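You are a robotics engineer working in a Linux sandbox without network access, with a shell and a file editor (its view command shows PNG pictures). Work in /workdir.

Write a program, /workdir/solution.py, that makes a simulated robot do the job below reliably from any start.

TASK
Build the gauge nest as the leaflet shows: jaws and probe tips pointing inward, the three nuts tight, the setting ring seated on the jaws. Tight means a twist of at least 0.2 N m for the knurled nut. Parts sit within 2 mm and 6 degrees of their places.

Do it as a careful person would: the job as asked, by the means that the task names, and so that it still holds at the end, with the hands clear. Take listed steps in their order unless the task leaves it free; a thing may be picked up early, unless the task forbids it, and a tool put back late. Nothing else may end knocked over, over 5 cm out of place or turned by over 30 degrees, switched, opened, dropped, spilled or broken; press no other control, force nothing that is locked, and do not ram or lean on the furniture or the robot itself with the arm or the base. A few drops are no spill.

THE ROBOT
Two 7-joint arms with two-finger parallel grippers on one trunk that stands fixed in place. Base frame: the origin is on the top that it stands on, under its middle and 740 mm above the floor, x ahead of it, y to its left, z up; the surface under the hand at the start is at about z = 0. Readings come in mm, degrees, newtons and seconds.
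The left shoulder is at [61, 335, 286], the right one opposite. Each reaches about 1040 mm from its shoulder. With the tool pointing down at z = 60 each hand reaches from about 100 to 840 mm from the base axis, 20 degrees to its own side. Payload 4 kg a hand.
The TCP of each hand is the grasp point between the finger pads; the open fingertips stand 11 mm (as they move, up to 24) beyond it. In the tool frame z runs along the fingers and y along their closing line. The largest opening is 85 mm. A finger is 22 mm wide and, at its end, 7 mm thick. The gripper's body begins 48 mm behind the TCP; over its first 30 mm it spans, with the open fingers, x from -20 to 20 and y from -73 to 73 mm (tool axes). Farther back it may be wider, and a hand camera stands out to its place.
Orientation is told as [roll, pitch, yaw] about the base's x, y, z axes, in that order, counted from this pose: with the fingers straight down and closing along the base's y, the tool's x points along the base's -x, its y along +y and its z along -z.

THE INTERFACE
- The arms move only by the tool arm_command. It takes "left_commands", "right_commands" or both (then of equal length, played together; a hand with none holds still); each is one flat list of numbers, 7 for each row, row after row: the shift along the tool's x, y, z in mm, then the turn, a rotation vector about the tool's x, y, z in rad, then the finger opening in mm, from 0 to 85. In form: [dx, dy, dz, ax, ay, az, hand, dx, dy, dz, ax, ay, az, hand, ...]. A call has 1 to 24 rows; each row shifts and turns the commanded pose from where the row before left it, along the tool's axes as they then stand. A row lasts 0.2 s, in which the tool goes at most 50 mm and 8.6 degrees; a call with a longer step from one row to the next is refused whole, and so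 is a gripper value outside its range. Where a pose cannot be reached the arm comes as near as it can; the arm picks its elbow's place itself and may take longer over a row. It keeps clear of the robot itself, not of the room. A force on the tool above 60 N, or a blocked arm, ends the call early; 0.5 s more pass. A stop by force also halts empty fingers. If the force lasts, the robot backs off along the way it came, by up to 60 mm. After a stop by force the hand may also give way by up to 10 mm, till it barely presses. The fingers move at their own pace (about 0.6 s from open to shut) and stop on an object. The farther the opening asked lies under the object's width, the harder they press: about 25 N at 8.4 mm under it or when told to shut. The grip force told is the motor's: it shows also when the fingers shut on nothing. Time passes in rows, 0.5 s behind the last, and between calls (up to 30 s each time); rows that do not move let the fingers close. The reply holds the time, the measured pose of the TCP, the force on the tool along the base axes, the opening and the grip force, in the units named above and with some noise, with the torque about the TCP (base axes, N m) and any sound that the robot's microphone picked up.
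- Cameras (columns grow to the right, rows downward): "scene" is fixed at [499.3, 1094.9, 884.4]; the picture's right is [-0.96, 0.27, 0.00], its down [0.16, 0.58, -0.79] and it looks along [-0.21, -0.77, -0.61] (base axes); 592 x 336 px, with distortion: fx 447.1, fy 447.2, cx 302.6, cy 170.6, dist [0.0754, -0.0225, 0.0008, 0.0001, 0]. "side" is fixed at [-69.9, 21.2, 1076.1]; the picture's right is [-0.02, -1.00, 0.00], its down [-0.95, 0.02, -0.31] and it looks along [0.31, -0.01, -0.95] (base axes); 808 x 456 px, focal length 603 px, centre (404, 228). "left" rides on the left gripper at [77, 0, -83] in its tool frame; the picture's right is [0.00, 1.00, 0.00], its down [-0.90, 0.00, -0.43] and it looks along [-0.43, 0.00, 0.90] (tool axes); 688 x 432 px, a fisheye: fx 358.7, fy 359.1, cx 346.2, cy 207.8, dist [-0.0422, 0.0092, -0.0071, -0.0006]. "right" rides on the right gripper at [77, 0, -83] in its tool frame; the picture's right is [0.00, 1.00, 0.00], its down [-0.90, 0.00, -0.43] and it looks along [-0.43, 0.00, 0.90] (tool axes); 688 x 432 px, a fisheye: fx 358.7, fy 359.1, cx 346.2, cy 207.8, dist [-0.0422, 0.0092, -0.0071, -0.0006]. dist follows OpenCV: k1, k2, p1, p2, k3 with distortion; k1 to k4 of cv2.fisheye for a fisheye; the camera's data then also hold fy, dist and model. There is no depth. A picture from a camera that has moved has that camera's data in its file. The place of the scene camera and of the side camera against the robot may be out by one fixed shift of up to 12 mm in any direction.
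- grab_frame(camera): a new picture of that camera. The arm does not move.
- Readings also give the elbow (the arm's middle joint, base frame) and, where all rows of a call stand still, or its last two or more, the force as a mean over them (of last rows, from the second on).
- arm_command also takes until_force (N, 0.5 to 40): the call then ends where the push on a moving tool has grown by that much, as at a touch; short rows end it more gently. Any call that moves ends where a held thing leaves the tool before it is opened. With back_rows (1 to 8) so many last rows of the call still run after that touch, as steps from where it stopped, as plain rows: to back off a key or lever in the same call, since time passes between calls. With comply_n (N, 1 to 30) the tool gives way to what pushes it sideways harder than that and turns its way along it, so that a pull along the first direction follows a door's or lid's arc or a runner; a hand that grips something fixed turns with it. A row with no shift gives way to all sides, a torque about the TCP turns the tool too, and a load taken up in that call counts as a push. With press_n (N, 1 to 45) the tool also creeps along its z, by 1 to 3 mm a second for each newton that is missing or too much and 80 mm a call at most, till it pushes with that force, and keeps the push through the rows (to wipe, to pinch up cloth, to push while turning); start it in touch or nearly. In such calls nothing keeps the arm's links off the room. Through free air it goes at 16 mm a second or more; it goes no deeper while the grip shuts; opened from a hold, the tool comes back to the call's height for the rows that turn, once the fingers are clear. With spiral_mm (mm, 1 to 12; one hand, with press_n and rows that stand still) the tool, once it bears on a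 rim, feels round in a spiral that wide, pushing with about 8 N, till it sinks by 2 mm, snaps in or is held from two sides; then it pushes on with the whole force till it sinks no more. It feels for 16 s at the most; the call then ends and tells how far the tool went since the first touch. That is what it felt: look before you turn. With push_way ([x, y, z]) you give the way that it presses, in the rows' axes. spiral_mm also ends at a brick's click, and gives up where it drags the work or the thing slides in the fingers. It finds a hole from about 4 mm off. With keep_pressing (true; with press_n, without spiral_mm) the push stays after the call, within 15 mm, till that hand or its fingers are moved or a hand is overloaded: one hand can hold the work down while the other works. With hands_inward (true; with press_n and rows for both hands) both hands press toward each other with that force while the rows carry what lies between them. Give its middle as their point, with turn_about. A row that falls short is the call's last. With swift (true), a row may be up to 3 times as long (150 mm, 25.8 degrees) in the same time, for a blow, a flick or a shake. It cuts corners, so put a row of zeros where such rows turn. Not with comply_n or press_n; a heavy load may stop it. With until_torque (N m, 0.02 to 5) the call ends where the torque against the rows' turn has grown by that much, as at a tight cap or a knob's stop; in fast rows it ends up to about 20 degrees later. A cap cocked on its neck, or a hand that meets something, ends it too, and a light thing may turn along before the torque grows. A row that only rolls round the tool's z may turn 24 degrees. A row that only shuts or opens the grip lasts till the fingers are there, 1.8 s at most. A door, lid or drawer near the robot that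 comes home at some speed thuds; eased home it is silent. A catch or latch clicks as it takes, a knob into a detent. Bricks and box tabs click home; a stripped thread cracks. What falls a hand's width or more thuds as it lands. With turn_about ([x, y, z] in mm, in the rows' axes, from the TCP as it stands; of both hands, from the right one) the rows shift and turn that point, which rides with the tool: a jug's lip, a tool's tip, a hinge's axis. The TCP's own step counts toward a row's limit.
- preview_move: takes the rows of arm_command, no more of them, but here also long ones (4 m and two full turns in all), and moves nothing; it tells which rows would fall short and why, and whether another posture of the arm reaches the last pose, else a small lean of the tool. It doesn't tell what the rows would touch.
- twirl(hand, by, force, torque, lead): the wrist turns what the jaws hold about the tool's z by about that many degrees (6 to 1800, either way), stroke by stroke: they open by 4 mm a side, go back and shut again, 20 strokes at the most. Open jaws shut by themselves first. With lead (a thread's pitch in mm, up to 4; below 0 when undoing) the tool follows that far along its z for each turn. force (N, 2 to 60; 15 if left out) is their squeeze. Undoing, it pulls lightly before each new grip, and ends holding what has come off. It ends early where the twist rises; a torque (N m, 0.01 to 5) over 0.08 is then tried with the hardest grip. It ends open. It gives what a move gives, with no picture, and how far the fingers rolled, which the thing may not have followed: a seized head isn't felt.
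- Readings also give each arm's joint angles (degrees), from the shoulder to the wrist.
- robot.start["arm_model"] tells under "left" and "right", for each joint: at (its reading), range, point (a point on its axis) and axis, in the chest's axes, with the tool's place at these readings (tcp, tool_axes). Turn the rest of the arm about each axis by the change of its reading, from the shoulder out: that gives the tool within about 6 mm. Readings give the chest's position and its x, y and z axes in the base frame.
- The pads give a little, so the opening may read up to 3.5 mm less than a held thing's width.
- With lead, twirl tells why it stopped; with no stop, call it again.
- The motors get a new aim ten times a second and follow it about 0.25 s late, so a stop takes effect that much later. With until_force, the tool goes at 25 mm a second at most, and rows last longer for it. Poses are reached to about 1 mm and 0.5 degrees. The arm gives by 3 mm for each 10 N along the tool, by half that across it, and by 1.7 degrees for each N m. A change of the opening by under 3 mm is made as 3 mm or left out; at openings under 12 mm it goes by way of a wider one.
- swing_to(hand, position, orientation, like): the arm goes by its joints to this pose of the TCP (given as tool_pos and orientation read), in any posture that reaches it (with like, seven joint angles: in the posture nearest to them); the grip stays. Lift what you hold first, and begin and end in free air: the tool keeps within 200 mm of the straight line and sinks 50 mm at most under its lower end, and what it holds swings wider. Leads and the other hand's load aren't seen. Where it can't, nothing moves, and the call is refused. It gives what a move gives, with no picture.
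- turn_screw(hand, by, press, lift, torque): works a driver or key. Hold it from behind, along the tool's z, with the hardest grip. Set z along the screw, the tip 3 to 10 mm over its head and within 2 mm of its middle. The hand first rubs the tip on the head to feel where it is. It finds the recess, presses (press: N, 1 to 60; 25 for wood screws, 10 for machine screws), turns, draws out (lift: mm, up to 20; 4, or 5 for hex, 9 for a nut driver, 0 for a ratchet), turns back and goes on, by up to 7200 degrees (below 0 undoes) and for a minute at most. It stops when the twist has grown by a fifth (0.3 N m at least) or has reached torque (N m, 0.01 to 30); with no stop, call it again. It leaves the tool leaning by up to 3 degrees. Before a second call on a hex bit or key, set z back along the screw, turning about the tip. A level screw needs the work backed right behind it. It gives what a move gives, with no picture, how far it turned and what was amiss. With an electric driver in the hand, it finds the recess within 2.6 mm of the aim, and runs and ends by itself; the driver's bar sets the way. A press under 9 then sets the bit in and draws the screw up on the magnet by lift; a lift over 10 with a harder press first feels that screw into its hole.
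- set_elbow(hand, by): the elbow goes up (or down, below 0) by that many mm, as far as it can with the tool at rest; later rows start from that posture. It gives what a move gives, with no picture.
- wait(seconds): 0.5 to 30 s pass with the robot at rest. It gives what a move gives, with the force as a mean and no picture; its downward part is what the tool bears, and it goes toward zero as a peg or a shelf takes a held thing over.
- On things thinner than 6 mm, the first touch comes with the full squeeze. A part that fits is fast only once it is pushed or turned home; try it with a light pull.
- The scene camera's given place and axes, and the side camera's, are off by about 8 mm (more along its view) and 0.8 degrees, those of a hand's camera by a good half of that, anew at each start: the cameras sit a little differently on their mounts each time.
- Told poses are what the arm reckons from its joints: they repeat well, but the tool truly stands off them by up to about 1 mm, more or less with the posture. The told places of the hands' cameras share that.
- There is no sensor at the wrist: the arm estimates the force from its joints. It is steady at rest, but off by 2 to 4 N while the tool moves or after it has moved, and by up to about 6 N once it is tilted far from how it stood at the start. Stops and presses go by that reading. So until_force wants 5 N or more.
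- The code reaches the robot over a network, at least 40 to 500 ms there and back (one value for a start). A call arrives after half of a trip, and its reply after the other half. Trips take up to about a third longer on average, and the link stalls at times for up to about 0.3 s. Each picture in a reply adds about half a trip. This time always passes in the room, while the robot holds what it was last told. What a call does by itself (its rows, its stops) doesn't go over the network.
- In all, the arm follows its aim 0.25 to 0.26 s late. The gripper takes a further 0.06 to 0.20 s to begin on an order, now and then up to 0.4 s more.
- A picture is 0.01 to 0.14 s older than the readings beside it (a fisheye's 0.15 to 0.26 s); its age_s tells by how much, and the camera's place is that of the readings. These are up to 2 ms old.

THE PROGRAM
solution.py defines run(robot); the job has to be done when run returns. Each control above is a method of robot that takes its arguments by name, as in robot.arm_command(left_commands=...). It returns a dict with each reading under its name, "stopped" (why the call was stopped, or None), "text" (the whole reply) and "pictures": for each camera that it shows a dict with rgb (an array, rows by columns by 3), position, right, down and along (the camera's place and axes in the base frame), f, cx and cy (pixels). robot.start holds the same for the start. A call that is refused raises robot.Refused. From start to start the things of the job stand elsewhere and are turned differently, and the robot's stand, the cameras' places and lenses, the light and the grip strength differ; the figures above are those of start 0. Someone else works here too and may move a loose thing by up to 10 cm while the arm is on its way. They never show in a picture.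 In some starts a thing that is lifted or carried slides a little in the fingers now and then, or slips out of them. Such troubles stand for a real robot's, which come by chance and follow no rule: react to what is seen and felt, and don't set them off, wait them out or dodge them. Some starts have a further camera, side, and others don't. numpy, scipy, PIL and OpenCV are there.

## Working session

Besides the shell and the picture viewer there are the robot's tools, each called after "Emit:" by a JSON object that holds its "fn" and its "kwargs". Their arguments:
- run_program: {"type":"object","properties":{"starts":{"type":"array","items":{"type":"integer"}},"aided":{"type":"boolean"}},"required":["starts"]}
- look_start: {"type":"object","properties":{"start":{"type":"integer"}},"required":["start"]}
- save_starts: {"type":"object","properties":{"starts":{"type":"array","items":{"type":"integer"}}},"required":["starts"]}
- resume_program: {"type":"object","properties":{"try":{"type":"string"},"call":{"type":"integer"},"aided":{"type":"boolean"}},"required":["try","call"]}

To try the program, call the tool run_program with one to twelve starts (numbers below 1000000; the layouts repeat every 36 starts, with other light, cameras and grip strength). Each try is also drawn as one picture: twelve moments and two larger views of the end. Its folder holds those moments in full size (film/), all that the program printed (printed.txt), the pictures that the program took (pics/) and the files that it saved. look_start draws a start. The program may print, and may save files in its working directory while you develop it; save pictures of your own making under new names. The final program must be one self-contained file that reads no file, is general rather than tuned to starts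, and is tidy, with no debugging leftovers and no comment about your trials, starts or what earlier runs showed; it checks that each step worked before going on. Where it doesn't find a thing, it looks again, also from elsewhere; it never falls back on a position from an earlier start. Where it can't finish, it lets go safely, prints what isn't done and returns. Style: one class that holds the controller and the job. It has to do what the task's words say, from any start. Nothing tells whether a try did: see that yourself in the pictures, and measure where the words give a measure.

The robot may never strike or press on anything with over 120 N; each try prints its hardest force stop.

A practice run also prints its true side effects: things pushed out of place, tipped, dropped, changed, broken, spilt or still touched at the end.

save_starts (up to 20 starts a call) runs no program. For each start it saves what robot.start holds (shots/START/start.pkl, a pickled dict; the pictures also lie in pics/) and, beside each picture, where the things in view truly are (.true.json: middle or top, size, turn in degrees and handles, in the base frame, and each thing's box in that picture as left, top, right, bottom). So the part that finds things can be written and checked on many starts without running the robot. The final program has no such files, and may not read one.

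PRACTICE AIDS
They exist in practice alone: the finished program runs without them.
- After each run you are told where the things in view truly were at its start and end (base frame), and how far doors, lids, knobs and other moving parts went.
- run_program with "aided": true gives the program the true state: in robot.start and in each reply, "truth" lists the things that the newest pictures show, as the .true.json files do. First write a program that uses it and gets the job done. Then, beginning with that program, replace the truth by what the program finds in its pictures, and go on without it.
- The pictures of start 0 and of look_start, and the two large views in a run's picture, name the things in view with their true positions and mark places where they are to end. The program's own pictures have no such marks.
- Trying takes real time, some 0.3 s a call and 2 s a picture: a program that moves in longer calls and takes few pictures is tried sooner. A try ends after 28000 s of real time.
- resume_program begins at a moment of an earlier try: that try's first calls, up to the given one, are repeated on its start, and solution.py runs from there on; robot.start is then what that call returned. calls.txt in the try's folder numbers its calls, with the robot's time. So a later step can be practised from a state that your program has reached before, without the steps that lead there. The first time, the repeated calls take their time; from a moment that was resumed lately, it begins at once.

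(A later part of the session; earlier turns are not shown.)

```bash
cd /workdir && cat $(ls -d runs/013*)/log.txt | sed 's/err \[[^]]*\]//; s/stopped in row/row/; s/(right hand)//' | cut -c1-150
```

```text
[184 421s]  plate [-0.1  0.2  0.3 -0.   0.   0.1] sup 0.92
q [ 23.8  23.1   1.7 116.1  -0.6  40.9 -22.1]
q [ 23.6  31.4   1.4 119.7  -1.   29.1 -21.9]
roll -24 [18.2, 31.6, -5.6, 119.5, 5.9, 29.4, -4.3] F [ 0. -1.  2.] Mz -0.01 w 35.1  
roll -24 [13.6, 32.2, -12.1, 119.4, 13.3, 29.9, 12.7] F [-0. -1.  4.] Mz -0.04 w 35.1  
roll -24 [9.1, 33.0, -18.5, 119.3, 20.4, 30.8, 29.6] F [-1. -1.  1.] Mz -0.16 w 35.1  
roll -24 [3.9, 34.4, -25.5, 119.1, 26.9, 32.1, 47.4] F [ 0. -1.  1.] Mz 0.0 w 35.1  
roll 48 [14.8, 32.0, -10.3, 119.3, 10.8, 29.8, 14.6] F [0. 0. 0.] Mz 0.0 w 35.1  
roll 48 [24.6, 31.3, 3.0, 119.9, -3.2, 29.0, -19.5] F [-0. -2.  2.] Mz -0.03 w 35.1  
roll 48 [34.0, 31.6, 16.1, 120.4, -17.3, 30.0, -53.3] F [ 0. -1.  2.] Mz -0.09 w 35.1  
roll 48 [44.5, 33.8, 31.0, 120.8, -31.6, 33.6, -87.1] F [ 1. -0.  3.] Mz 0.04 w 35.1  
roll -96 [17.9, 31.6, -6.1, 119.5, 6.5, 29.4, -28.3] F [ 0. -0.  2.] Mz -0.03 w 35.1  
[197 441s]   stroke F [0. 0. 2.] Mz -0.07 w 25.6   [ 33.  32.  14. 120. -16.  30. -79.]
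[201 450s]   stroke F [1. 1. 0.] Mz -0.06 w 25.6   [ 33.  32.  14. 120. -16.  30. -79.]
[205 458s]   stroke F [ 1. -1.  3.] Mz 0.03 w 25.3   [ 34.  32.  15. 120. -16.  30. -79.]
[209 467s]   stroke F [0. 0. 2.] Mz -0.06 w 24.9   [ 33.  32.  14. 120. -15.  30. -80.]
[213 476s]   stroke F [ 2. -2. -0.] Mz -0.04 w 25.3   [ 33.  32.  14. 120. -15.  30. -80.]
[217 484s]   stroke F [1. 0. 2.] Mz -0.01 w 25.6   [ 33.  32.  14. 120. -15.  30. -80.]
[221 492s]   stroke F [ 2. -0.  2.] Mz -0.07 w 25.6   [ 32.  32.  14. 120. -15.  30. -80.]
[225 502s]   stroke F [-1.  0.  2.] Mz 0.01 w 25.3   [ 33.  32.  14. 120. -15.  30. -80.]
[229 509s]   stroke F [ 0. -1.  2.] Mz -0.03 w 24.9   [ 33.  32.  14. 120. -16.  30. -79.]
[233 518s]   stroke F [-0.  1.  1.] Mz -0.13 w 25.3   [ 33.  32.  14. 120. -15.  30. -80.]
[237 526s]   stroke F [-0. -0.  0.] Mz 0.05 w 25.6   [ 33.  32.  14. 120. -15.  30. -79.]
[241 534s]   stroke F [ 2. -1.  1.] Mz -0.01 w 25.6   [ 33.  32.  15. 120. -15.  30. -80.]
[245 542s]   stroke F [-1.  2.  1.] Mz -0.08 w 25.3   [ 33.  32.  14. 120. -16.  30. -79.]
[249 548s]   stroke F [1. 1. 2.] Mz 0.04 w 24.9  row 2 : the torque grew by  [  6.  34. -23. 119.  25.  31.  16.]
deep [ -3   1   3  10  -3 -12  -3   1  -4  -9 -11] -0.13 w 25.6 25.6 43.3
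deep [ -1  -5   3  -7   1  -5  -7 -13 -10  -8  -7] -0.01 w 25.6 25.6 42.7
deep [ -7 -15 -17  -7  -2 -13 -13   1  -7  -4  -8] -0.2 w 25.6 25.6 42.9
deep [ -8  -8  -6   3   0  -2  -3  -8 -11   2  -5] -0.14 w 25.6 25.6 43.0
deep [ -7 -18   0 -13  -4 -12 -12  -2  -7   6   1] -0.02 w 25.6 25.6 42.9
deep [-14 -11  -3  -8  -9 -10 -11  -5  -3 -14   2] 0.01 w 25.6 25.6 42.5
deep [  2  -4   0 -11 -15 -16  -1  -7 -10 -19  -7] -0.08 w 25.6 25.6 42.7
deep [ -2  -3  -4 -15  -6 -11  -4 -10 -13  -4   9] 0.04 w 25.6 25.6 42.7
deep [-11  -5  -5 -10  -4  -8  -5  -1   1  -2   1] -0.07 w 25.6 25.6 43.0
deep [-12   2   8   6   9   6  11   9   0  20  27] -0.01 w 24.9 25.6 43.2
deep [-24  39  46  39  38  28  20  20  11  15   1] -0.07 w 24.9 25.6 42.9
deep [10 24 33 31 47 29 24 14 13 19 -6] -0.02 w 24.9 25.6 42.8
deep [-26  -4  16  32  45  11  27  15  14  -1  -1] -0.13 w 24.9 25.6 42.6
deep [-11  10  14  23  31  38  45  41  19  -7  -3] -0.06 w 24.9 25.6 42.8
deep [-17  -2   2   6  36  38  35  28  22   8   5] -0.05 w 24.9 25.6 42.5
deep [-23  -8   7  34  32  41  30  25   9  -1  21] 0.01 w 24.9 25.6 42.3
[462 790s]   stroke F [-1.  0.  1.] Mz -0.43 w 25.3  row 3 : the torque grew by  [ 17.  32.  -7. 120.   6.  28. -15.]
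    0.25 -0.27 row 3 : the torque grew by the amount asked; the commanded pose is now the measured one
    F [-0. -1.  1.] Mz -0.05 w 35.1  
[466 796s]   stroke F [-0. -0.  1.] Mz -0.27 w 24.9  row 8 : the torque grew by  [ 20.  32.  -4. 120.   4.  28. -21.]
    0.25 0.01 row 8 : the torque grew by the amount asked; the commanded pose is now the measured one
    F [-0. -0.  1.] Mz -0.03 w 34.8  
[470 803s]   stroke F [-1. -0. -0.] Mz -0.3 w 24.9  row 7 : the torque grew by  [ 20.  32.  -4. 120.   4.  28. -21.]
    0.3 -0.16 row 7 : the torque grew by the amount asked; the commanded pose is now the measured one
    F [-1. -0.  0.] Mz -0.09 w 34.8  
[474 810s]   stroke F [-0. -2.  2.] Mz -0.3 w 24.9  row 9 : the torque grew by  [ 20.  32.  -3. 120.   4.  28. -22.]
    0.3 0.16 row 9 : the torque grew by the amount asked; the commanded pose is now the measured one
    F [-0. -1.  2.] Mz -0.1 w 34.8  
```

```bash
cd /workdir && grep -h -E "^(grip|lift|twirl)" runs/00[4-9]*/printed.txt runs/00[4-9]*/log.txt 2>/dev/null | sed 's/ pos.* w / w /' | cut -c1-80 | sort | uniq | head -30; grep -n "grip(" runs/00[89]*/solution.py | grep -v "def " | tail -12 | cut -c1-200; tail -20 runs/009_start0/printed.txt | cut -c1-200
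```

```text
grip t 26.2 w 22.1 24.7 None
grip t 44.8 w 22.1 24.8 None
grip t 52.1 w 23.9 24.7 None
grip t 72.2 w 14.0 24.4 None
grip t 98.9 w 25.5 24.8 None
lift t 100.3 w 25.5 24.9 None
lift t 27.6 w 22.1 24.6 None
lift t 46.2 w 22.1 24.4 None
lift t 53.4 w 23.9 24.6 None
lift t 73.6 w 14.0 24.8 None
twirl t 128.8 w 38.4 0.0 None
twirl t 160.3 w 38.0 0.2 None
{'stopped': 'the twist at the wrist rose to the torque asked for', 'time': 344.8, 'tool_pos': [307.0, 55.6, 60.4], 'orientation': [0.7, -2.0, 134.6], 'contact_force': [0.4, -1.3, 1.9], 'mean force': [
[([306.0, 56.0, 33.0], -47.0)]
{'stopped': None, 'time': 353.0, 'tool_pos': [306.9, 56.4, 60.6], 'orientation': [2.2, -0.2, 74.8], 'contact_force': [0.8, -0.6, -0.5], 'mean force': [1.09, -0.91, 0.49], 'wrist_torque': [-0.06, 0.16,
[([306.0, 56.0, 33.0], -47.0)]
{'stopped': 'the grip shut on nothing', 'time': 370.0, 'tool_pos': [308.7, 56.6, 64.2], 'orientation': [2.3, -0.9, 88.6], 'contact_force': [0.4, -0.6, 2.1], 'mean force': [0.95, -0.56, 1.59], 'wrist_t
[([306.0, 56.0, 33.0], -47.0)]
{'stopped': None, 'time': 371.2, 'tool_pos': [309.0, 56.8, 64.7], 'orientation': [2.2, -1.0, 88.6], 'contact_force': [1.1, 0.0, 2.8], 'mean force': [0.81, -0.22, 2.24], 'wrist_torque': [-0.03, 0.21, 0
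{'stopped': None, 'time': 372.4, 'tool_pos': [309.2, 57.1, 64.7], 'orientation': [2.2, -1.0, 86.3], 'contact_force': [1.3, -1.0, 4.0], 'mean force': [1.24, -0.93, 3.9], 'wrist_torque': [-0.03, 0.19, 0
{'stopped': None, 'time': 373.5, 'tool_pos': [309.2, 56.9, 64.7], 'orientation': [2.1, -1.2, 84.0], 'contact_force': [1.3, -0.5, 4.9], 'mean force': [1.23, -0.6, 4.94], 'wrist_torque': [0.2, 0.21, 0.0
{'stopped': None, 'time': 374.7, 'tool_pos': [309.3, 56.7, 64.5], 'orientation': [2.0, -0.9, 81.8], 'contact_force': [-0.5, -1.9, 3.9], 'mean force': [-0.5, -1.99, 4.09], 'wrist_torque': [0.2, -0.01, 
{'stopped': None, 'time': 375.8, 'tool_pos': [309.5, 56.9, 64.5], 'orientation': [2.0, -0.9, 79.4], 'contact_force': [-0.1, -1.7, 4.5], 'mean force': [-0.11, -1.71, 4.45], 'wrist_torque': [0.12, -0.06
[([306.0, 56.0, 33.0], -47.0)]
```

```bash
cd /workdir && ls -la . src dev && wc -l src/*.py && cat src/a_head.py src/b_shape0.py src/b_shape1.py
```

```text
.:
total 132
drwxr-xr-x  9 agent agent  4096 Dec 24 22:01 .
drwxr-xr-x 22 root  root   4096 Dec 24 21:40 ..
drwxr-xr-x  2 agent agent  4096 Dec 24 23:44 dev
drwxr-xr-x  2 agent agent  4096 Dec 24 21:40 pics
drwxr-xr-x 19 agent agent  4096 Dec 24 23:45 runs
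drwxr-xr-x 38 agent agent  4096 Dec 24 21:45 shots
-rw-r--r--  1 agent agent 98303 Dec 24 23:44 solution.py
drwxr-xr-x  2 agent agent  4096 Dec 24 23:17 src
drwxr-xr-x  3 agent agent  4096 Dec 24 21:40 start0
drwxr-xr-x  2 agent agent  4096 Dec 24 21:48 v

dev:
total 312
drwxr-xr-x 2 agent agent  4096 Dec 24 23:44 .
drwxr-xr-x 9 agent agent  4096 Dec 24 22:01 ..
-rw-r--r-- 1 agent agent 89954 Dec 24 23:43 all.py
-rw-r--r-- 1 agent agent   332 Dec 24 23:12 all.sh
-rw-r--r-- 1 agent agent  1626 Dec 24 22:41 base.py
-rw-r--r-- 1 agent agent   287 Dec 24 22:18 build.py
-rw-r--r-- 1 agent agent  3478 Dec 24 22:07 cam.py
-rw-r--r-- 1 agent agent  2190 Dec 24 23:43 env.py
-rw-r--r-- 1 agent agent  5745 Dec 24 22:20 h1.py
-rw-r--r-- 1 agent agent  1460 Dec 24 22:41 h2.py
-rw-r--r-- 1 agent agent  5132 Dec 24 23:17 h3.py
-rw-r--r-- 1 agent agent  1585 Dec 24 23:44 h4.py
-rw-r--r-- 1 agent agent 95383 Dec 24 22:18 layouts.json
-rw-r--r-- 1 agent agent  3421 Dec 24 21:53 lib0.py
-rw-r--r-- 1 agent agent  2078 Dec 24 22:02 mfit.py
-rw-r--r-- 1 agent agent   660 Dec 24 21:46 mont.py
-rw-r--r-- 1 agent agent  3423 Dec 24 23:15 plan.py
-rw-r--r-- 1 agent agent   696 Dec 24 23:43 q.py
-rw-r--r-- 1 agent agent     0 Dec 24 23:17 resume.txt
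-rw-r--r-- 1 agent agent  2935 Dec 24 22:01 shapes_p.py
-rw-r--r-- 1 agent agent   708 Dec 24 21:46 summ.py
-rw-r--r-- 1 agent agent  1185 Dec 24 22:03 t1.py
-rw-r--r-- 1 agent agent   840 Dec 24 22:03 t2.py
-rw-r--r-- 1 agent agent  1689 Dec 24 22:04 t3.py
-rw-r--r-- 1 agent agent  1924 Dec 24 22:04 t4.py
-rw-r--r-- 1 agent agent   868 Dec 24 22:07 t5.py
-rw-r--r-- 1 agent agent  1409 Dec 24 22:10 t6.py
-rw-r--r-- 1 agent agent   594 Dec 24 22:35 t7.py
-rw-r--r-- 1 agent agent   630 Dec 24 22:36 t8.py
-rw-r--r-- 1 agent agent  1177 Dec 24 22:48 t9.py
-rw-r--r-- 1 agent agent   252 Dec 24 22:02 x1.pkl
-rw-r--r-- 1 agent agent   358 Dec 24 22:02 x_cam.pkl
-rw-r--r-- 1 agent agent   358 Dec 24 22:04 x_tool.pkl

src:
total 112
drwxr-xr-x 2 agent agent  4096 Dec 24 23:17 .
drwxr-xr-x 9 agent agent  4096 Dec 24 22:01 ..
-rw-r--r-- 1 agent agent  1992 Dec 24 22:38 a_head.py
-rw-r--r-- 1 agent agent  2190 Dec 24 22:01 b_shape0.py
-rw-r--r-- 1 agent agent  6273 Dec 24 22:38 b_shape1.py
-rw-r--r-- 1 agent agent  8095 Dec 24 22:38 c_vision.py
-rw-r--r-- 1 agent agent  7250 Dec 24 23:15 d_arm.py
-rw-r--r-- 1 agent agent  3087 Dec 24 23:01 e_room.py
-rw-r--r-- 1 agent agent 13131 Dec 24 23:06 f_find.py
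-rw-r--r-- 1 agent agent  7463 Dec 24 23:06 f_grasp.py
-rw-r--r-- 1 agent agent 16316 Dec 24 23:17 g_motion.py
-rw-r--r-- 1 agent agent  7409 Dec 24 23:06 h_stock.py
-rw-r--r-- 1 agent agent 16748 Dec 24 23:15 i_job.py
   77 src/a_head.py
   61 src/b_shape0.py
  134 src/b_shape1.py
  170 src/c_vision.py
  139 src/d_arm.py
   66 src/e_room.py
  247 src/f_find.py
  130 src/f_grasp.py
  311 src/g_motion.py
  140 src/h_stock.py
  329 src/i_job.py
 1804 total
"""Builds the gauge nest: jaws, nuts, cradles, probes and the setting ring, in the leaflet's order.

Lengths are in mm and poses are 4 x 4 matrices, in the base frame unless a name says otherwise.
The hand cameras are calibrated on the nest plate; parts are found by colour and located by
fitting edge models; arm postures are planned against a model of the bench.
"""
import heapq
import itertools
from types import SimpleNamespace as Record

import cv2
import numpy as np
from scipy.spatial import ConvexHull
from scipy.spatial.transform import Rotation

HANDS = ('left', 'right')
X, Y, Z = np.eye(3)


# ---------------------------------------------------------------- poses

def shift(x=0.0, y=0.0, z=0.0):
    pose = np.eye(4)
    pose[:3, 3] = x, y, z
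    return pose


def turn(axis, degrees):
    pose = np.eye(4)
    pose[:3, :3] = cv2.Rodrigues(np.asarray(axis, float) * np.radians(degrees))[0]
    return pose


def nudge(six):
    """The pose of a shift (mm) and a rotation vector (degrees)."""
    return shift(*six[:3]) @ turn(six[3:], 1.0)


def inverse(pose):
    out = np.eye(4)
    out[:3, :3] = pose[:3, :3].T
    out[:3, 3] = -pose[:3, :3].T @ pose[:3, 3]
    return out


def carry(pose, points):
    return np.asarray(points, float) @ pose[:3, :3].T + pose[:3, 3]


def rotation_between(a, b):
    """Rotation vector (degrees, in a's axes) that takes pose a to pose b."""
    return np.degrees(Rotation.from_matrix(a[:3, :3].T @ b[:3, :3]).as_rotvec())


def angle_between(a, b):
    return float(np.linalg.norm(rotation_between(a, b)))


def distance(a, b):
    return float(np.linalg.norm(a[:3, 3] - b[:3, 3]))


def heading(pose):
    return float(np.degrees(np.arctan2(pose[1, 0], pose[0, 0])))


def unit(v):
    return v / np.maximum(np.linalg.norm(v, axis=-1, keepdims=True), 1e-9)


def ramp(values, zero, one):
    return np.clip((values - zero) / (one - zero), 0, 1)


DOWN = turn(Y, 180)          # the tool pointing straight down, at orientation [0, 0, 0]


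# ---------------------------------------------------------------- shapes

def new_shape():
    return Record(points=np.zeros((0, 3)), tangents=np.zeros((0, 3)), rods=[], solids=[], corners=[])


def add_edges(shape, points, tangents):
    shape.points = np.vstack([shape.points, points])
    shape.tangents = np.vstack([shape.tangents, np.broadcast_to(tangents, np.shape(points))])


def spaced(length, gap):
    count = max(1, round(length / gap + 0.01))
    return (np.arange(count) + 0.5) / count


def add_line(shape, a, b, gap=2.0):
    a, b = np.array(a, float), np.array(b, float)
    add_edges(shape, a + spaced(np.linalg.norm(b - a), gap)[:, None] * (b - a), unit(b - a))


def add_loop(shape, corners, gap=2.0):
    for a, b in zip(corners, np.roll(corners, -1, 0)):
        add_line(shape, a, b, gap)


def circle(centre, axis, radius, shares):
    first = Y if abs(axis[0]) > 0.5 else X
    angle = 2 * np.pi * np.asarray(shares)[:, None]
    spokes = np.cos(angle) * first + np.sin(angle) * np.cross(axis, first)
    return np.asarray(centre, float) + radius * spokes, np.cross(axis, spokes)


def add_circle(shape, centre, axis, radius, gap=1.5):
    add_edges(shape, *circle(centre, axis, radius, spaced(2 * np.pi * radius, gap)))


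def box_corners(xs, ys, zs):
    return np.array(list(itertools.product(xs, ys, zs)), float)


def solid_of(corners, inset=0.15):
    """The planes of the corners' convex hull, set in a little so that it does not hide its own edges."""
    planes = ConvexHull(corners).equations
    return planes[np.unique(planes.round(5), axis=0, return_index=True)[1]] + [0, 0, 0, inset]


def add_solid(shape, corners):
    shape.solids.append(solid_of(corners))
    shape.corners.append(np.asarray(corners, float))


def add_rod(shape, start, axis, radius, length, gap=1.5, ends=(0, 1)):
    start = np.array(start, float)
    shape.rods.append((start, axis, radius, spaced(length, gap) * length))
    for end in ends:
        add_circle(shape, start + end * length * axis, axis, radius, gap)
    add_solid(shape, np.vstack([circle(start + end * length * axis, axis, radius, np.arange(20) / 20)[0]
                                for end in (0, 1)]))


# The plate's frame lies on the bench under its middle, with x through a stud. A part's x points inward
# when it is fitted, and its frame lies under its middle (a probe's on its axis).
PLATE_RADIUS, PLATE_TOP = 107.6, 12.0
STUD_CIRCLE, STUD_TOP, DOWEL_CIRCLE, PIN_TOP = 64.0, 35.0, 36.0, 21.0
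CRADLE_CIRCLE, CRADLE_HOLES = 78.0, 9.0
JAW_CIRCLE, JAW_STEP, JAW_WALL = 52.4, 14.0, 23.0
PROBE_LEVEL = 27.2


def rim_shape():
    shape = new_shape()
    for z in (0, PLATE_TOP - 0.2):
        add_circle(shape, (0, 0, z), Z, PLATE_RADIUS, 4)
    add_solid(shape, np.vstack([circle((0, 0, z), Z, PLATE_RADIUS, np.arange(48) / 48)[0]
                                for z in (0, PLATE_TOP - 0.2)]))
    return shape


def plate_shape():
    shape = rim_shape()
    add_loop(shape, np.array([(x, y, PLATE_TOP) for x, y in ((8, 20), (-8, 20), (-8, -20), (8, -20))]), 1.0)
    for angle in (0, 120, 240):
        spoke = turn(Z, angle)[:3, 0]
        for radius in (DOWEL_CIRCLE, -CRADLE_CIRCLE - CRADLE_HOLES, -CRADLE_CIRCLE + CRADLE_HOLES):
            add_rod(shape, radius * spoke + PLATE_TOP * Z, Z, 2.45, 6.5, 1.0, ends=(0,))
        add_solid(shape, np.vstack([circle(STUD_CIRCLE * spoke + z * Z, Z, 3.2, np.arange(8) / 8)[0]
                                    for z in (PLATE_TOP, STUD_TOP)]))
    for side in (-1, 1):
        add_line(shape, (side * 127.7, -11.8, 4), (side * 127.7, 11.8, 4))
        for y in (-11.8, 11.8):
            add_line(shape, (side * 109, y, 4), (side * 127.7, y, 4))
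        add_solid(shape, box_corners((side * 100, side * 127.7), (-11.8, 11.8), (0, 4)))
        add_solid(shape, box_corners((side * 113, side * 123), (-5, 5), (0, 9)))
    return shape


def jaw_shape():
    shape, half, end = new_shape(), 10.85, 24.45
    wall = [(11.9, JAW_STEP), (11.9, 19), (8.85, JAW_WALL), (3.35, JAW_WALL), (3.35, JAW_STEP)]
    profile = [(-end, 0), (end, 0), (end, JAW_STEP - 0.2)] + wall + [(-end, JAW_STEP - 0.2)]
    for y in (-half, half):
        add_loop(shape, np.array([(x, y, z) for x, z in profile]))
    for x, z in profile:
        add_line(shape, (x, -half, z), (x, half, z))
    add_solid(shape, box_corners((-end, end), (-half, half), (0, JAW_STEP - 0.2)))
    add_solid(shape, [(x, y, z) for x, z in wall[1:4] + [(3.35, 0), (11.9, 0)] for y in (-half, half)])
    for radius, hole in ((STUD_CIRCLE, 3.5), (DOWEL_CIRCLE, 2.85)):
        for z in (0, JAW_STEP - 0.2):
            add_circle(shape, (JAW_CIRCLE - radius, 0, z), Z, hole, 0.8)
    return shape


def nut_shape():
    shape = new_shape()
    add_rod(shape, (0, 0, 3), Z, 12.6, 10, ends=(0,))
    add_rod(shape, (0, 0, 0), Z, 8.5, 3, ends=(0,))
    add_circle(shape, (0, 0, 13.8), Z, 12.1)
    add_circle(shape, (0, 0, 14), Z, 4.9, 1.0)
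    return shape


def cradle_shape():
    shape, half, end, inner, floor = new_shape(), 11.8, 22.85, 14.85, 12.0
    post = [(half, 35.2), (7.3, 35.2), (4.3, 31.3), (4.3, 23.3)]
    fork = post + [(-y, z) for y, z in post[::-1]]
    for side in (-1, 1):
        add_loop(shape, np.array([(side * end, y, z) for y, z in fork + [(-half, 0), (half, 0)]]))
        add_loop(shape, np.array([(side * inner, y, z) for y, z in fork + [(-half, floor), (half, floor)]]))
        for y, z in fork:
            add_line(shape, (side * inner, y, z), (side * end, y, z))
        add_line(shape, (-end, side * half, 0), (end, side * half, 0))
        add_line(shape, (-inner, side * half, floor), (inner, side * half, floor))
        for z in (0, floor):
            add_circle(shape, (side * CRADLE_HOLES, 0, z), Z, 2.95, 0.8)
        add_solid(shape, box_corners((side * inner, side * end), (-half, half), (0, 23.3)))
        for flank in (-1, 1):
            add_solid(shape, [(side * x, flank * y, z) for x in (inner, end)
                              for y, z in post[:3] + [(4.3, 0), (half, 0)]])
    add_solid(shape, box_corners((-end, end), (-half, half), (0, floor)))
    return shape


def probe_shape():
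    shape = new_shape()
    for start, end, radius, ends in ((-35.6, -26.5, 5.4, (0, 1)), (-26.5, -13.5, 3.75, ()),
                                     (-13.5, 13.5, 6.9, (0, 1)), (13.5, 25.7, 3.75, (1,)), (25.7, 33.2, 2.0, (1,))):
        add_rod(shape, (start, 0, 0), X, radius, end - start, ends=ends)
    return shape


def ring_shape():
    shape = new_shape()
    for z in (0, 26):
        for radius in (39.3, 30.6):
            add_circle(shape, (0, 0, z), Z, radius, 3)
    shape.rods.append((np.zeros(3), Z, 40.0, spaced(26, 3) * 26))
    for k in range(12):
        add_solid(shape, np.vstack([circle((0, 0, z), Z, radius, np.array([k, k + 1]) / 12)[0]
                                    for z in (0, 26) for radius in (39.3, 31.6)]))
    return shape


PLATE_RIM, PLATE = rim_shape(), plate_shape()
SHAPES = {'jaw': jaw_shape(), 'nut': nut_shape(), 'cradle': cradle_shape(), 'probe': probe_shape(),
          'ring': ring_shape()}


def seats_of(kind):
    """The places of this kind of part in the plate's frame."""
    if kind == 'ring':
        return [shift(z=PLATE_TOP + JAW_STEP)]
    first, radius, level = {'jaw': (0, JAW_CIRCLE, 0), 'nut': (0, STUD_CIRCLE, JAW_STEP),
                            'cradle': (60, CRADLE_CIRCLE, 0), 'probe': (60, CRADLE_CIRCLE, PROBE_LEVEL)}[kind]
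    return [turn(Z, first + 120 * k) @ shift(radius, 0, PLATE_TOP + level) @ turn(Z, 180) for k in range(3)]


# ---------------------------------------------------------------- the gripper, in tool axes

def tip_reach(opening):
    """How far the fingertips stand beyond the TCP."""
    return float(np.interp(opening, [0, 14, 26, 40, 60, 72, 85], [24.1, 24.0, 23.8, 22.5, 18.8, 15.5, 10.7]))


def finger_screens(opening):
    """Solids that cover the gripper, as far as its camera sees it."""
    half, tip, solids = opening / 2, tip_reach(opening), []
    for side in (-1, 1):
        solids.append(solid_of(box_corners((-11.7, 11.7), (side * (half + 0.3), side * (half + 8)), (tip - 40, tip + 1))))
        solids.append(solid_of(box_corners((-10, 10), (side * (half + 5), side * (half + 17)), (tip - 45, tip - 5))))
        solids.append(solid_of(box_corners((-23, 23), (side * (half - 2), side * (half + 34)), (-90, tip - 36))))
    solids.append(solid_of(box_corners((-26, 26), (-60, 60), (-90, -38))))
    return solids
```

```bash
cd /workdir && cat src/i_job.py
```

```text
    # ---- planning grasps

    def pick_plan(self, hand, part, grasp):
        goal = grasp.pose @ grasp.hold
        found = self.posture(hand, hover_over(goal), goal)
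        if found is None:
            return None
        failed = sum(distance(goal, miss) < 8 and angle_between(goal, miss) < 25 for miss in part.misses)
        return Record(hand=hand, part=part, grasp=grasp, joints=found.joints, cost=found.cost + grasp.cost + 150 * failed)

    def seat_plan(self, hand, kind, hold, seats):
        """The handiest way for a hand to bring a part in this hold to one of the seats, or None."""
        plans = []
        for seat, yaw in itertools.product(seats, FITS[kind].turns):
            place = seats_of(kind)[seat] @ turn(Z, yaw)
            goal = self.plate @ place @ hold
            found = self.posture(hand, shift(z=HOVER) @ goal, goal)
            if found and kind == 'nut':
                back, forward = self.roll_range(hand, found.onward)
                found.cost += 0.5 * (264 + back - forward) if min(-back, forward) >= 18 else np.inf
            if found and found.cost < np.inf:
                plans.append(Record(hand=hand, seat=seat, place=place, joints=found.joints, cost=found.cost))
        return cheapest(plans)

    def fitting_plan(self, parts):
        """The handiest way to pick up one of the parts and fit it in the same grasp, or None."""
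        choices = [(part, fitting_grasps(part.kind, part.pose, self.relief_without(part))) for part in parts]
        plans, seatings = [], {}
        for hand in (self.hand, HANDS[self.hand == 'left']):
            for part, grasp in ((part, grasp) for part, grasps in choices for grasp in grasps):
                if (hand, grasp.rank) not in seatings:
                    seatings[hand, grasp.rank] = self.seat_plan(hand, part.kind, grasp.hold, self.free_seats(part.kind))
                if seatings[hand, grasp.rank] and (plan := self.pick_plan(hand, part, grasp)):
                    plan.seating = seatings[hand, grasp.rank]
                    plan.cost += plan.seating.cost + 60 * (hand != self.hand)
                    plans.append(plan)
            if plans and cheapest(plans).cost < 120:
                break
        return cheapest(plans)

    def moving_plan(self, parts):
        """The handiest way to pick up one of the parts and set it down where it is better placed, or None."""
        plans = []
        for part in parts:
            grasps = moving_grasps(part.kind, part.pose, self.relief_without(part))
            for hand in HANDS:
                found = filter(None, (self.pick_plan(hand, part, grasp) for grasp in grasps))
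                plans += itertools.islice(found, 8)
        plans.sort(key=lambda plan: plan.cost + 40 * (plan.hand != self.hand))
        return next((plan for plan in plans[:12] if self.staging(plan.hand, plan.part, plan.grasp)), None)

    def staging(self, hand, part, grasp, handy=True):
        """A free place on the bench for a part in this grasp, if handy one from which it can be fitted; or None."""
        relief, points = self.relief_without(part)[::10, ::10], MAP_POINTS[::10, ::10]
        spots = points[(relief[..., 15] == 0) & (off_trunk(points + 100 * Z) > 110)]
        awkward = {h: 4 * np.maximum(np.abs(np.linalg.norm(spots[:, :2] - self.arms[h].shoulder[:2], axis=1) - 500) - 150, 0)
                   for h in HANDS}
        fitters = [h for h in HANDS if self.seat_plan(h, part.kind, fitting_hold(part.kind), self.free_seats(part.kind))]
        costs = (np.linalg.norm(spots - part.pose[:3, 3], axis=1) + np.linalg.norm(spots - self.plate[:3, 3], axis=1)
                 + awkward[hand] + np.min([awkward[h] + 150 * (h != hand) for h in fitters or HANDS], axis=0))
        for _ in range(min(len(spots), 14)):
            spot, options = spots[costs.argmin()], []
            costs[np.linalg.norm(spots - spot, axis=1) < 70] = np.inf
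            for yaw in range(0, 360, 30):
                pose = shift(*spot) @ turn(Z, yaw) @ grasp.rest
                goal = shift(z=grasp.drop) @ pose @ grasp.hold
                if found := self.posture(hand, shift(z=HOVER) @ goal, goal):
                    options.append(Record(pose=pose, goal=goal, joints=found.joints, cost=found.cost))
            for option in sorted(options, key=lambda option: option.cost)[:2]:
                if not handy or turns_from_upright(option.pose) or self.fitting_plan([new_part(part.kind, option.pose)]):
                    return option
        return None

    # ---- handling parts

    def pick(self, plan):
        """Looks at the part from close by, grips it and lifts it."""
        part, grasp, kind = plan.part, plan.grasp, plan.part.kind
        self.use(plan.hand)
        part.misses.append(grasp.pose @ grasp.hold)
        self.grip(grasp.opening)
        self.travel(plan.joints, hover_over(grasp.pose @ grasp.hold))
        view, doubted = self.look(), part.score < SURE
        part.pose = grasp.pose
        self.refine(part, view)
        if part.score < 0.7:
            self.forget(part)
            self.phantoms.append(part)
            self.lost_at = self.lost_at if doubted else part.pose[:3, 3] * [1, 1, 0]
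            self.take_stock(view, [kind])
            raise Setback(f'a {kind} is no longer where it was seen')
        goal = part.pose @ grasp.hold
        if (part.seat is not None or distance(part.pose, grasp.pose) > 8 or angle_between(part.pose, grasp.pose) > 10
                or finger_costs(self.relief_without(part), goal[None], grasp.width)[1][0] == np.inf):
            part.misses.pop()
            raise Setback(f'a {kind} lies otherwise than it seemed from afar')
        self.move(hover_over(goal, 0.6))
        if self.move(goal, step=5, until_force=8) or distance(goal, self.tool(self.hand)) > 3:
            raise Setback(f'the fingers did not get down around a {kind}')
        self.grip(grasp.width - SQUEEZE)
        if abs(self.width(self.hand) - grasp.width) > 3.5:
            self.grip(grasp.opening)
            raise Setback(f'the fingers did not close on a {kind}')
        self.bare |= shade_of(part)
        self.forget(part)
        self.held = Record(**vars(grasp), kind=kind, part=part)
        self.update_relief()
        self.lift(HOVER)

    def release(self, pose, seat=None):
        held, self.held = self.held, None
        part = new_part(held.kind, pose)
        part.seat = seat
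        self.parts.append(part)
        self.grip(held.width + 14)
        self.lift(HOVER)
        self.update_relief()
        return part

    def put_aside(self):
        """Sets the held part down on the bench."""
        place = self.staging(self.hand, self.held.part, self.held) or self.staging(self.hand, self.held.part, self.held, False)
        if place is None:
            raise Setback(f'no free place for a {self.held.kind}')
        self.travel(place.joints, shift(z=HOVER) @ place.goal)
        self.move(shift(z=20) @ place.goal)
        self.move(place.goal, step=4, until_force=8)
        self.release(place.pose)

    def measure_hold(self, view):
        """Finds how the part sits in the fingers now."""
        held, shape, fair = self.held, SHAPES[self.held.kind], KINDS[self.held.kind].fair
        best, middle = Record(support=0.0), shift(*middle_of(held.kind, inverse(held.hold)))
        for along, down, pitch in itertools.product((0, -4, 4), (0, 4, 8, -4), (0, -9, 9)):
            def placed(x):
                slide = nudge([along + x[0], x[1], down + x[2], 0, pitch + x[3], x[4]])
                return middle @ slide @ inverse(middle) @ inverse(held.hold)
            x, support = fit_edges(lambda x: [(view, shape, view.tool @ placed(x))], (2, 0.5, 1.5, 2, 1), (7, 4, 3, 2, 2))
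            if support > best.support:
                best = Record(support=support, hold=inverse(placed(x)))
            if best.support > fair:
                break
        planned = fitting_hold(held.kind, *FITS[held.kind].holds[held.rank])
        if best.support < 0.6 * fair or angle_between(best.hold, planned) > 9 or distance(best.hold, planned) > 8:
            raise Setback(f'a {held.kind} has slid too far in the fingers')
        held.hold = best.hold

    def lower(self, goal):
        """Lets the held part down until it bears, feeling for the way in if it stands high; whether it is home."""
        def height():
            return self.tool(self.hand)[2, 3] - goal[2, 3]
        self.move(shift(z=-3) @ goal, step=4, until_force=8)
        for _ in range(2):
            if height() > 1.7:
                self.send([np.zeros(6)] * 3, press_n=10, spiral_mm=2.5)
                self.aim[self.hand] = self.tool(self.hand)
        return height() <= 1.7

    def fit(self, seating):
        """Carries the held part to its seat, sets it in and checks it."""
        kind, place = self.held.kind, seating.place
        stand = NUT_START if kind == 'nut' else 0.0
        self.travel(seating.joints, shift(z=HOVER) @ self.plate @ place @ self.held.hold)
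        for _ in range(3):
            self.move(shift(z=FITS[kind].free + 14) @ self.plate @ place @ self.held.hold)
            view = self.look()
            self.measure_hold(view)
            view.screens += moved_solids(view.tool @ inverse(self.held.hold), SHAPES[kind].solids)
            seat = self.sight_plate(view) @ place
            self.move(shift(z=FITS[kind].free + 3) @ seat @ self.held.hold)
            if self.lower(shift(z=stand) @ seat @ self.held.hold):
                break
            self.lift(FITS[kind].free + 5)
        else:
            raise Setback(f'a {kind} does not go onto its seat')
        if kind == 'nut':
            self.move(shift(z=stand - 1.5) @ seat @ turn(Z, -18) @ self.held.hold)
        part = self.release(shift(z=stand) @ seat, seating.seat)
        self.reviewed &= kind != 'ring'
        if not self.sits(part, [self.look()]):
            self.give_up_on(part, f'a {kind} is not on its seat')

    def twist(self):
        """The torque with which the tool bears clockwise on what it holds, but for the reading's offset."""
        self.send([np.zeros(6)] * 3)
        return self.reading[self.hand + '_wrist_torque'][2]

    def nip_up(self, seat, outward):
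        """Turns a nut on in a deep grip, which the jaw leaves room for only in short strokes; whether it is tight."""
        width = PINCHES['nut'][0].width
        hold = shift(*seat[:3, :3].T @ (3 * outward)) @ shift(z=-1.5) @ fitting_hold('nut')
        for _ in range(3):
            self.move(seat @ turn(Z, 15) @ hold, step=5, until_force=10)
            self.grip(width - SQUEEZE - 2)
            self.move(seat @ turn(Z, -15) @ hold, twist=2.5)
            loaded = self.twist()
            self.grip(width + 9)
            if loaded - self.twist() > TIGHT:
                return True
        return False

    def tighten(self, nut):
        """Runs a nut down in long strokes with the fingertips over the jaw's wall, then draws it tight."""
        width, hold = PINCHES['nut'][0].width, fitting_hold('nut')
        plan = self.seat_plan(self.hand, 'nut', hold, [nut.seat]) or self.seat_plan(HANDS[self.hand == 'left'], 'nut', hold, [nut.seat])
        if plan is None:
            raise Setback('no room to turn a nut')
        self.use(plan.hand)
        self.grip(width + 9)
        self.travel(plan.joints, shift(z=HOVER) @ self.plate @ plan.place @ hold)
        seat = self.sight_plate(self.look()) @ plan.place
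        square = seat @ shift(z=JAW_WALL - JAW_STEP + 1.6 + tip_reach(width)) @ DOWN
        self.move(shift(z=15) @ square)
        if self.move(square, step=5, until_force=8):
            raise Setback('the fingers did not get down around a nut')
        back, forward = self.roll_range(self.hand, self.joints(self.hand))

        def roll_to(angle, **options):
            now = (rotation_between(square, self.aim[self.hand])[2] - back + 30) % 360 + back - 30
            return self.roll(angle - now, **options)
        for _ in range(int(9 * 360 / max(forward - back, 36))):
            roll_to(back)
            self.grip(width - SQUEEZE)
            stopped = roll_to(forward, until_torque=0.15)
            self.grip(width + 9)
            if stopped:
                roll_to(0)
                if self.nip_up(seat, unit((seat - self.plate)[:3, 3] * [1, 1, 0])):
                    nut.pose, nut.tight = seat, True
                    break
                self.move(square)
        self.lift(HOVER)
        if not nut.tight:
            raise Setback('a nut does not draw tight')
        if not self.sits(nut, [self.look()]):
            nut.tight = False
            raise Setback('a nut is stiff but not down on its jaw')

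    # ---- the job

    def get_bearings(self):
        """Raises both hands, then finds the plate and the parts."""
        for self.hand in HANDS:
            self.lift(max(330 - self.aim[self.hand][2, 3], 0))
        for hand in HANDS[::-1]:
            if not self.calibrated or self.missing(SURE):
                self.use(hand)
                self.survey()
        if not self.calibrated:
            self.seen[:] = False
            raise Setback('the nest plate was not found')
        self.parked[self.hand] = next(iter(self.parking(self.hand)), self.joints(self.hand))

    def advance(self, kind):
        """Fits a part of the kind that is due, or brings a part nearer to that; what lies on the plate goes first."""
        strays = [part for part in self.loose() if len(part.misses) < 4
                  and off_plate(self.plate, corners_of(part.kind, part.pose)).min() < -6]
        for parts in filter(None, (strays, self.loose(kind))):
            due = all(part.kind == kind for part in parts)
            plan = self.fitting_plan(parts) if due and (parts is not strays or len(strays) == 1) else None
            if plan is None or plan.cost > 300:
                plan = self.moving_plan(parts) or plan
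            if plan:
                self.pick(plan)
                return self.fit(plan.seating) if hasattr(plan, 'seating') else self.put_aside()
        for part in self.loose(kind):
            if view := self.inspect(part.pose[:3, 3] * [1, 1, 0], 260, filter(None, [part.view])):
                self.refine(part, view)
            if part.score < 0.7:
                self.give_up_on(part, f'a {kind} is no longer where it was seen')
        raise Setback(f'no way to grasp a {kind}')

    def next_step(self):
        """Does what is due next; False when the nest is complete and checked."""
        slack = [part for part in self.parts if part.kind == 'nut' and part.seat is not None and not part.tight]
        due = [kind for kind in KINDS if self.free_seats(kind)]
        if self.aim[self.hand][2, 3] < 90:
            self.lift(105 - self.aim[self.hand][2, 3])
        if self.held:
            self.put_aside()
        elif not self.calibrated:
            self.get_bearings()
        elif self.missing():
            self.search()
        elif slack:
            self.tighten(slack[0])
        elif not self.reviewed and any(part.seat is not None for part in self.parts):
            self.review()
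        elif due:
            self.reviewed = True
            self.advance(due[0])
        else:
            return False
        return True

    def not_done(self):
        todo = [f'{len(self.free_seats(kind))} x fit a {kind}' for kind in KINDS if self.free_seats(kind)]
        slack = KINDS['nut'].count - sum(part.tight for part in self.parts)
        return todo + [f'{slack} x tighten a nut'] * bool(slack)

    def stand_clear(self):
        """Lets go of what is still held, on whatever lies under it, and takes the hand away."""
        try:
            if self.held:
                self.move(shift(z=-self.aim[self.hand][2, 3]) @ self.aim[self.hand], step=5, until_force=8)
                self.release(self.tool(self.hand) @ inverse(self.held.hold))
            self.lift(max(150 - self.aim[self.hand][2, 3], 0))
            self.park(self.hand)
        except Setback as setback:
            print('While standing clear:', setback)

    def build(self):
        """Works on until the nest is complete, or until many steps in a row have brought it no further."""
        best = idle = 0
        while idle < 14:
            try:
                if not self.next_step():
                    break
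            except Setback as setback:
                print('Setback:', setback)
            done = sum((part.seat is not None) + part.tight for part in self.parts)
            best, idle = max(best, done), 0 if done > best else idle + 1
        self.stand_clear()
        print('Not done: ' + '; '.join(self.not_done()) if self.not_done() else 'The gauge nest is built.')


def run(robot):
    NestBuilder(robot).build()
```

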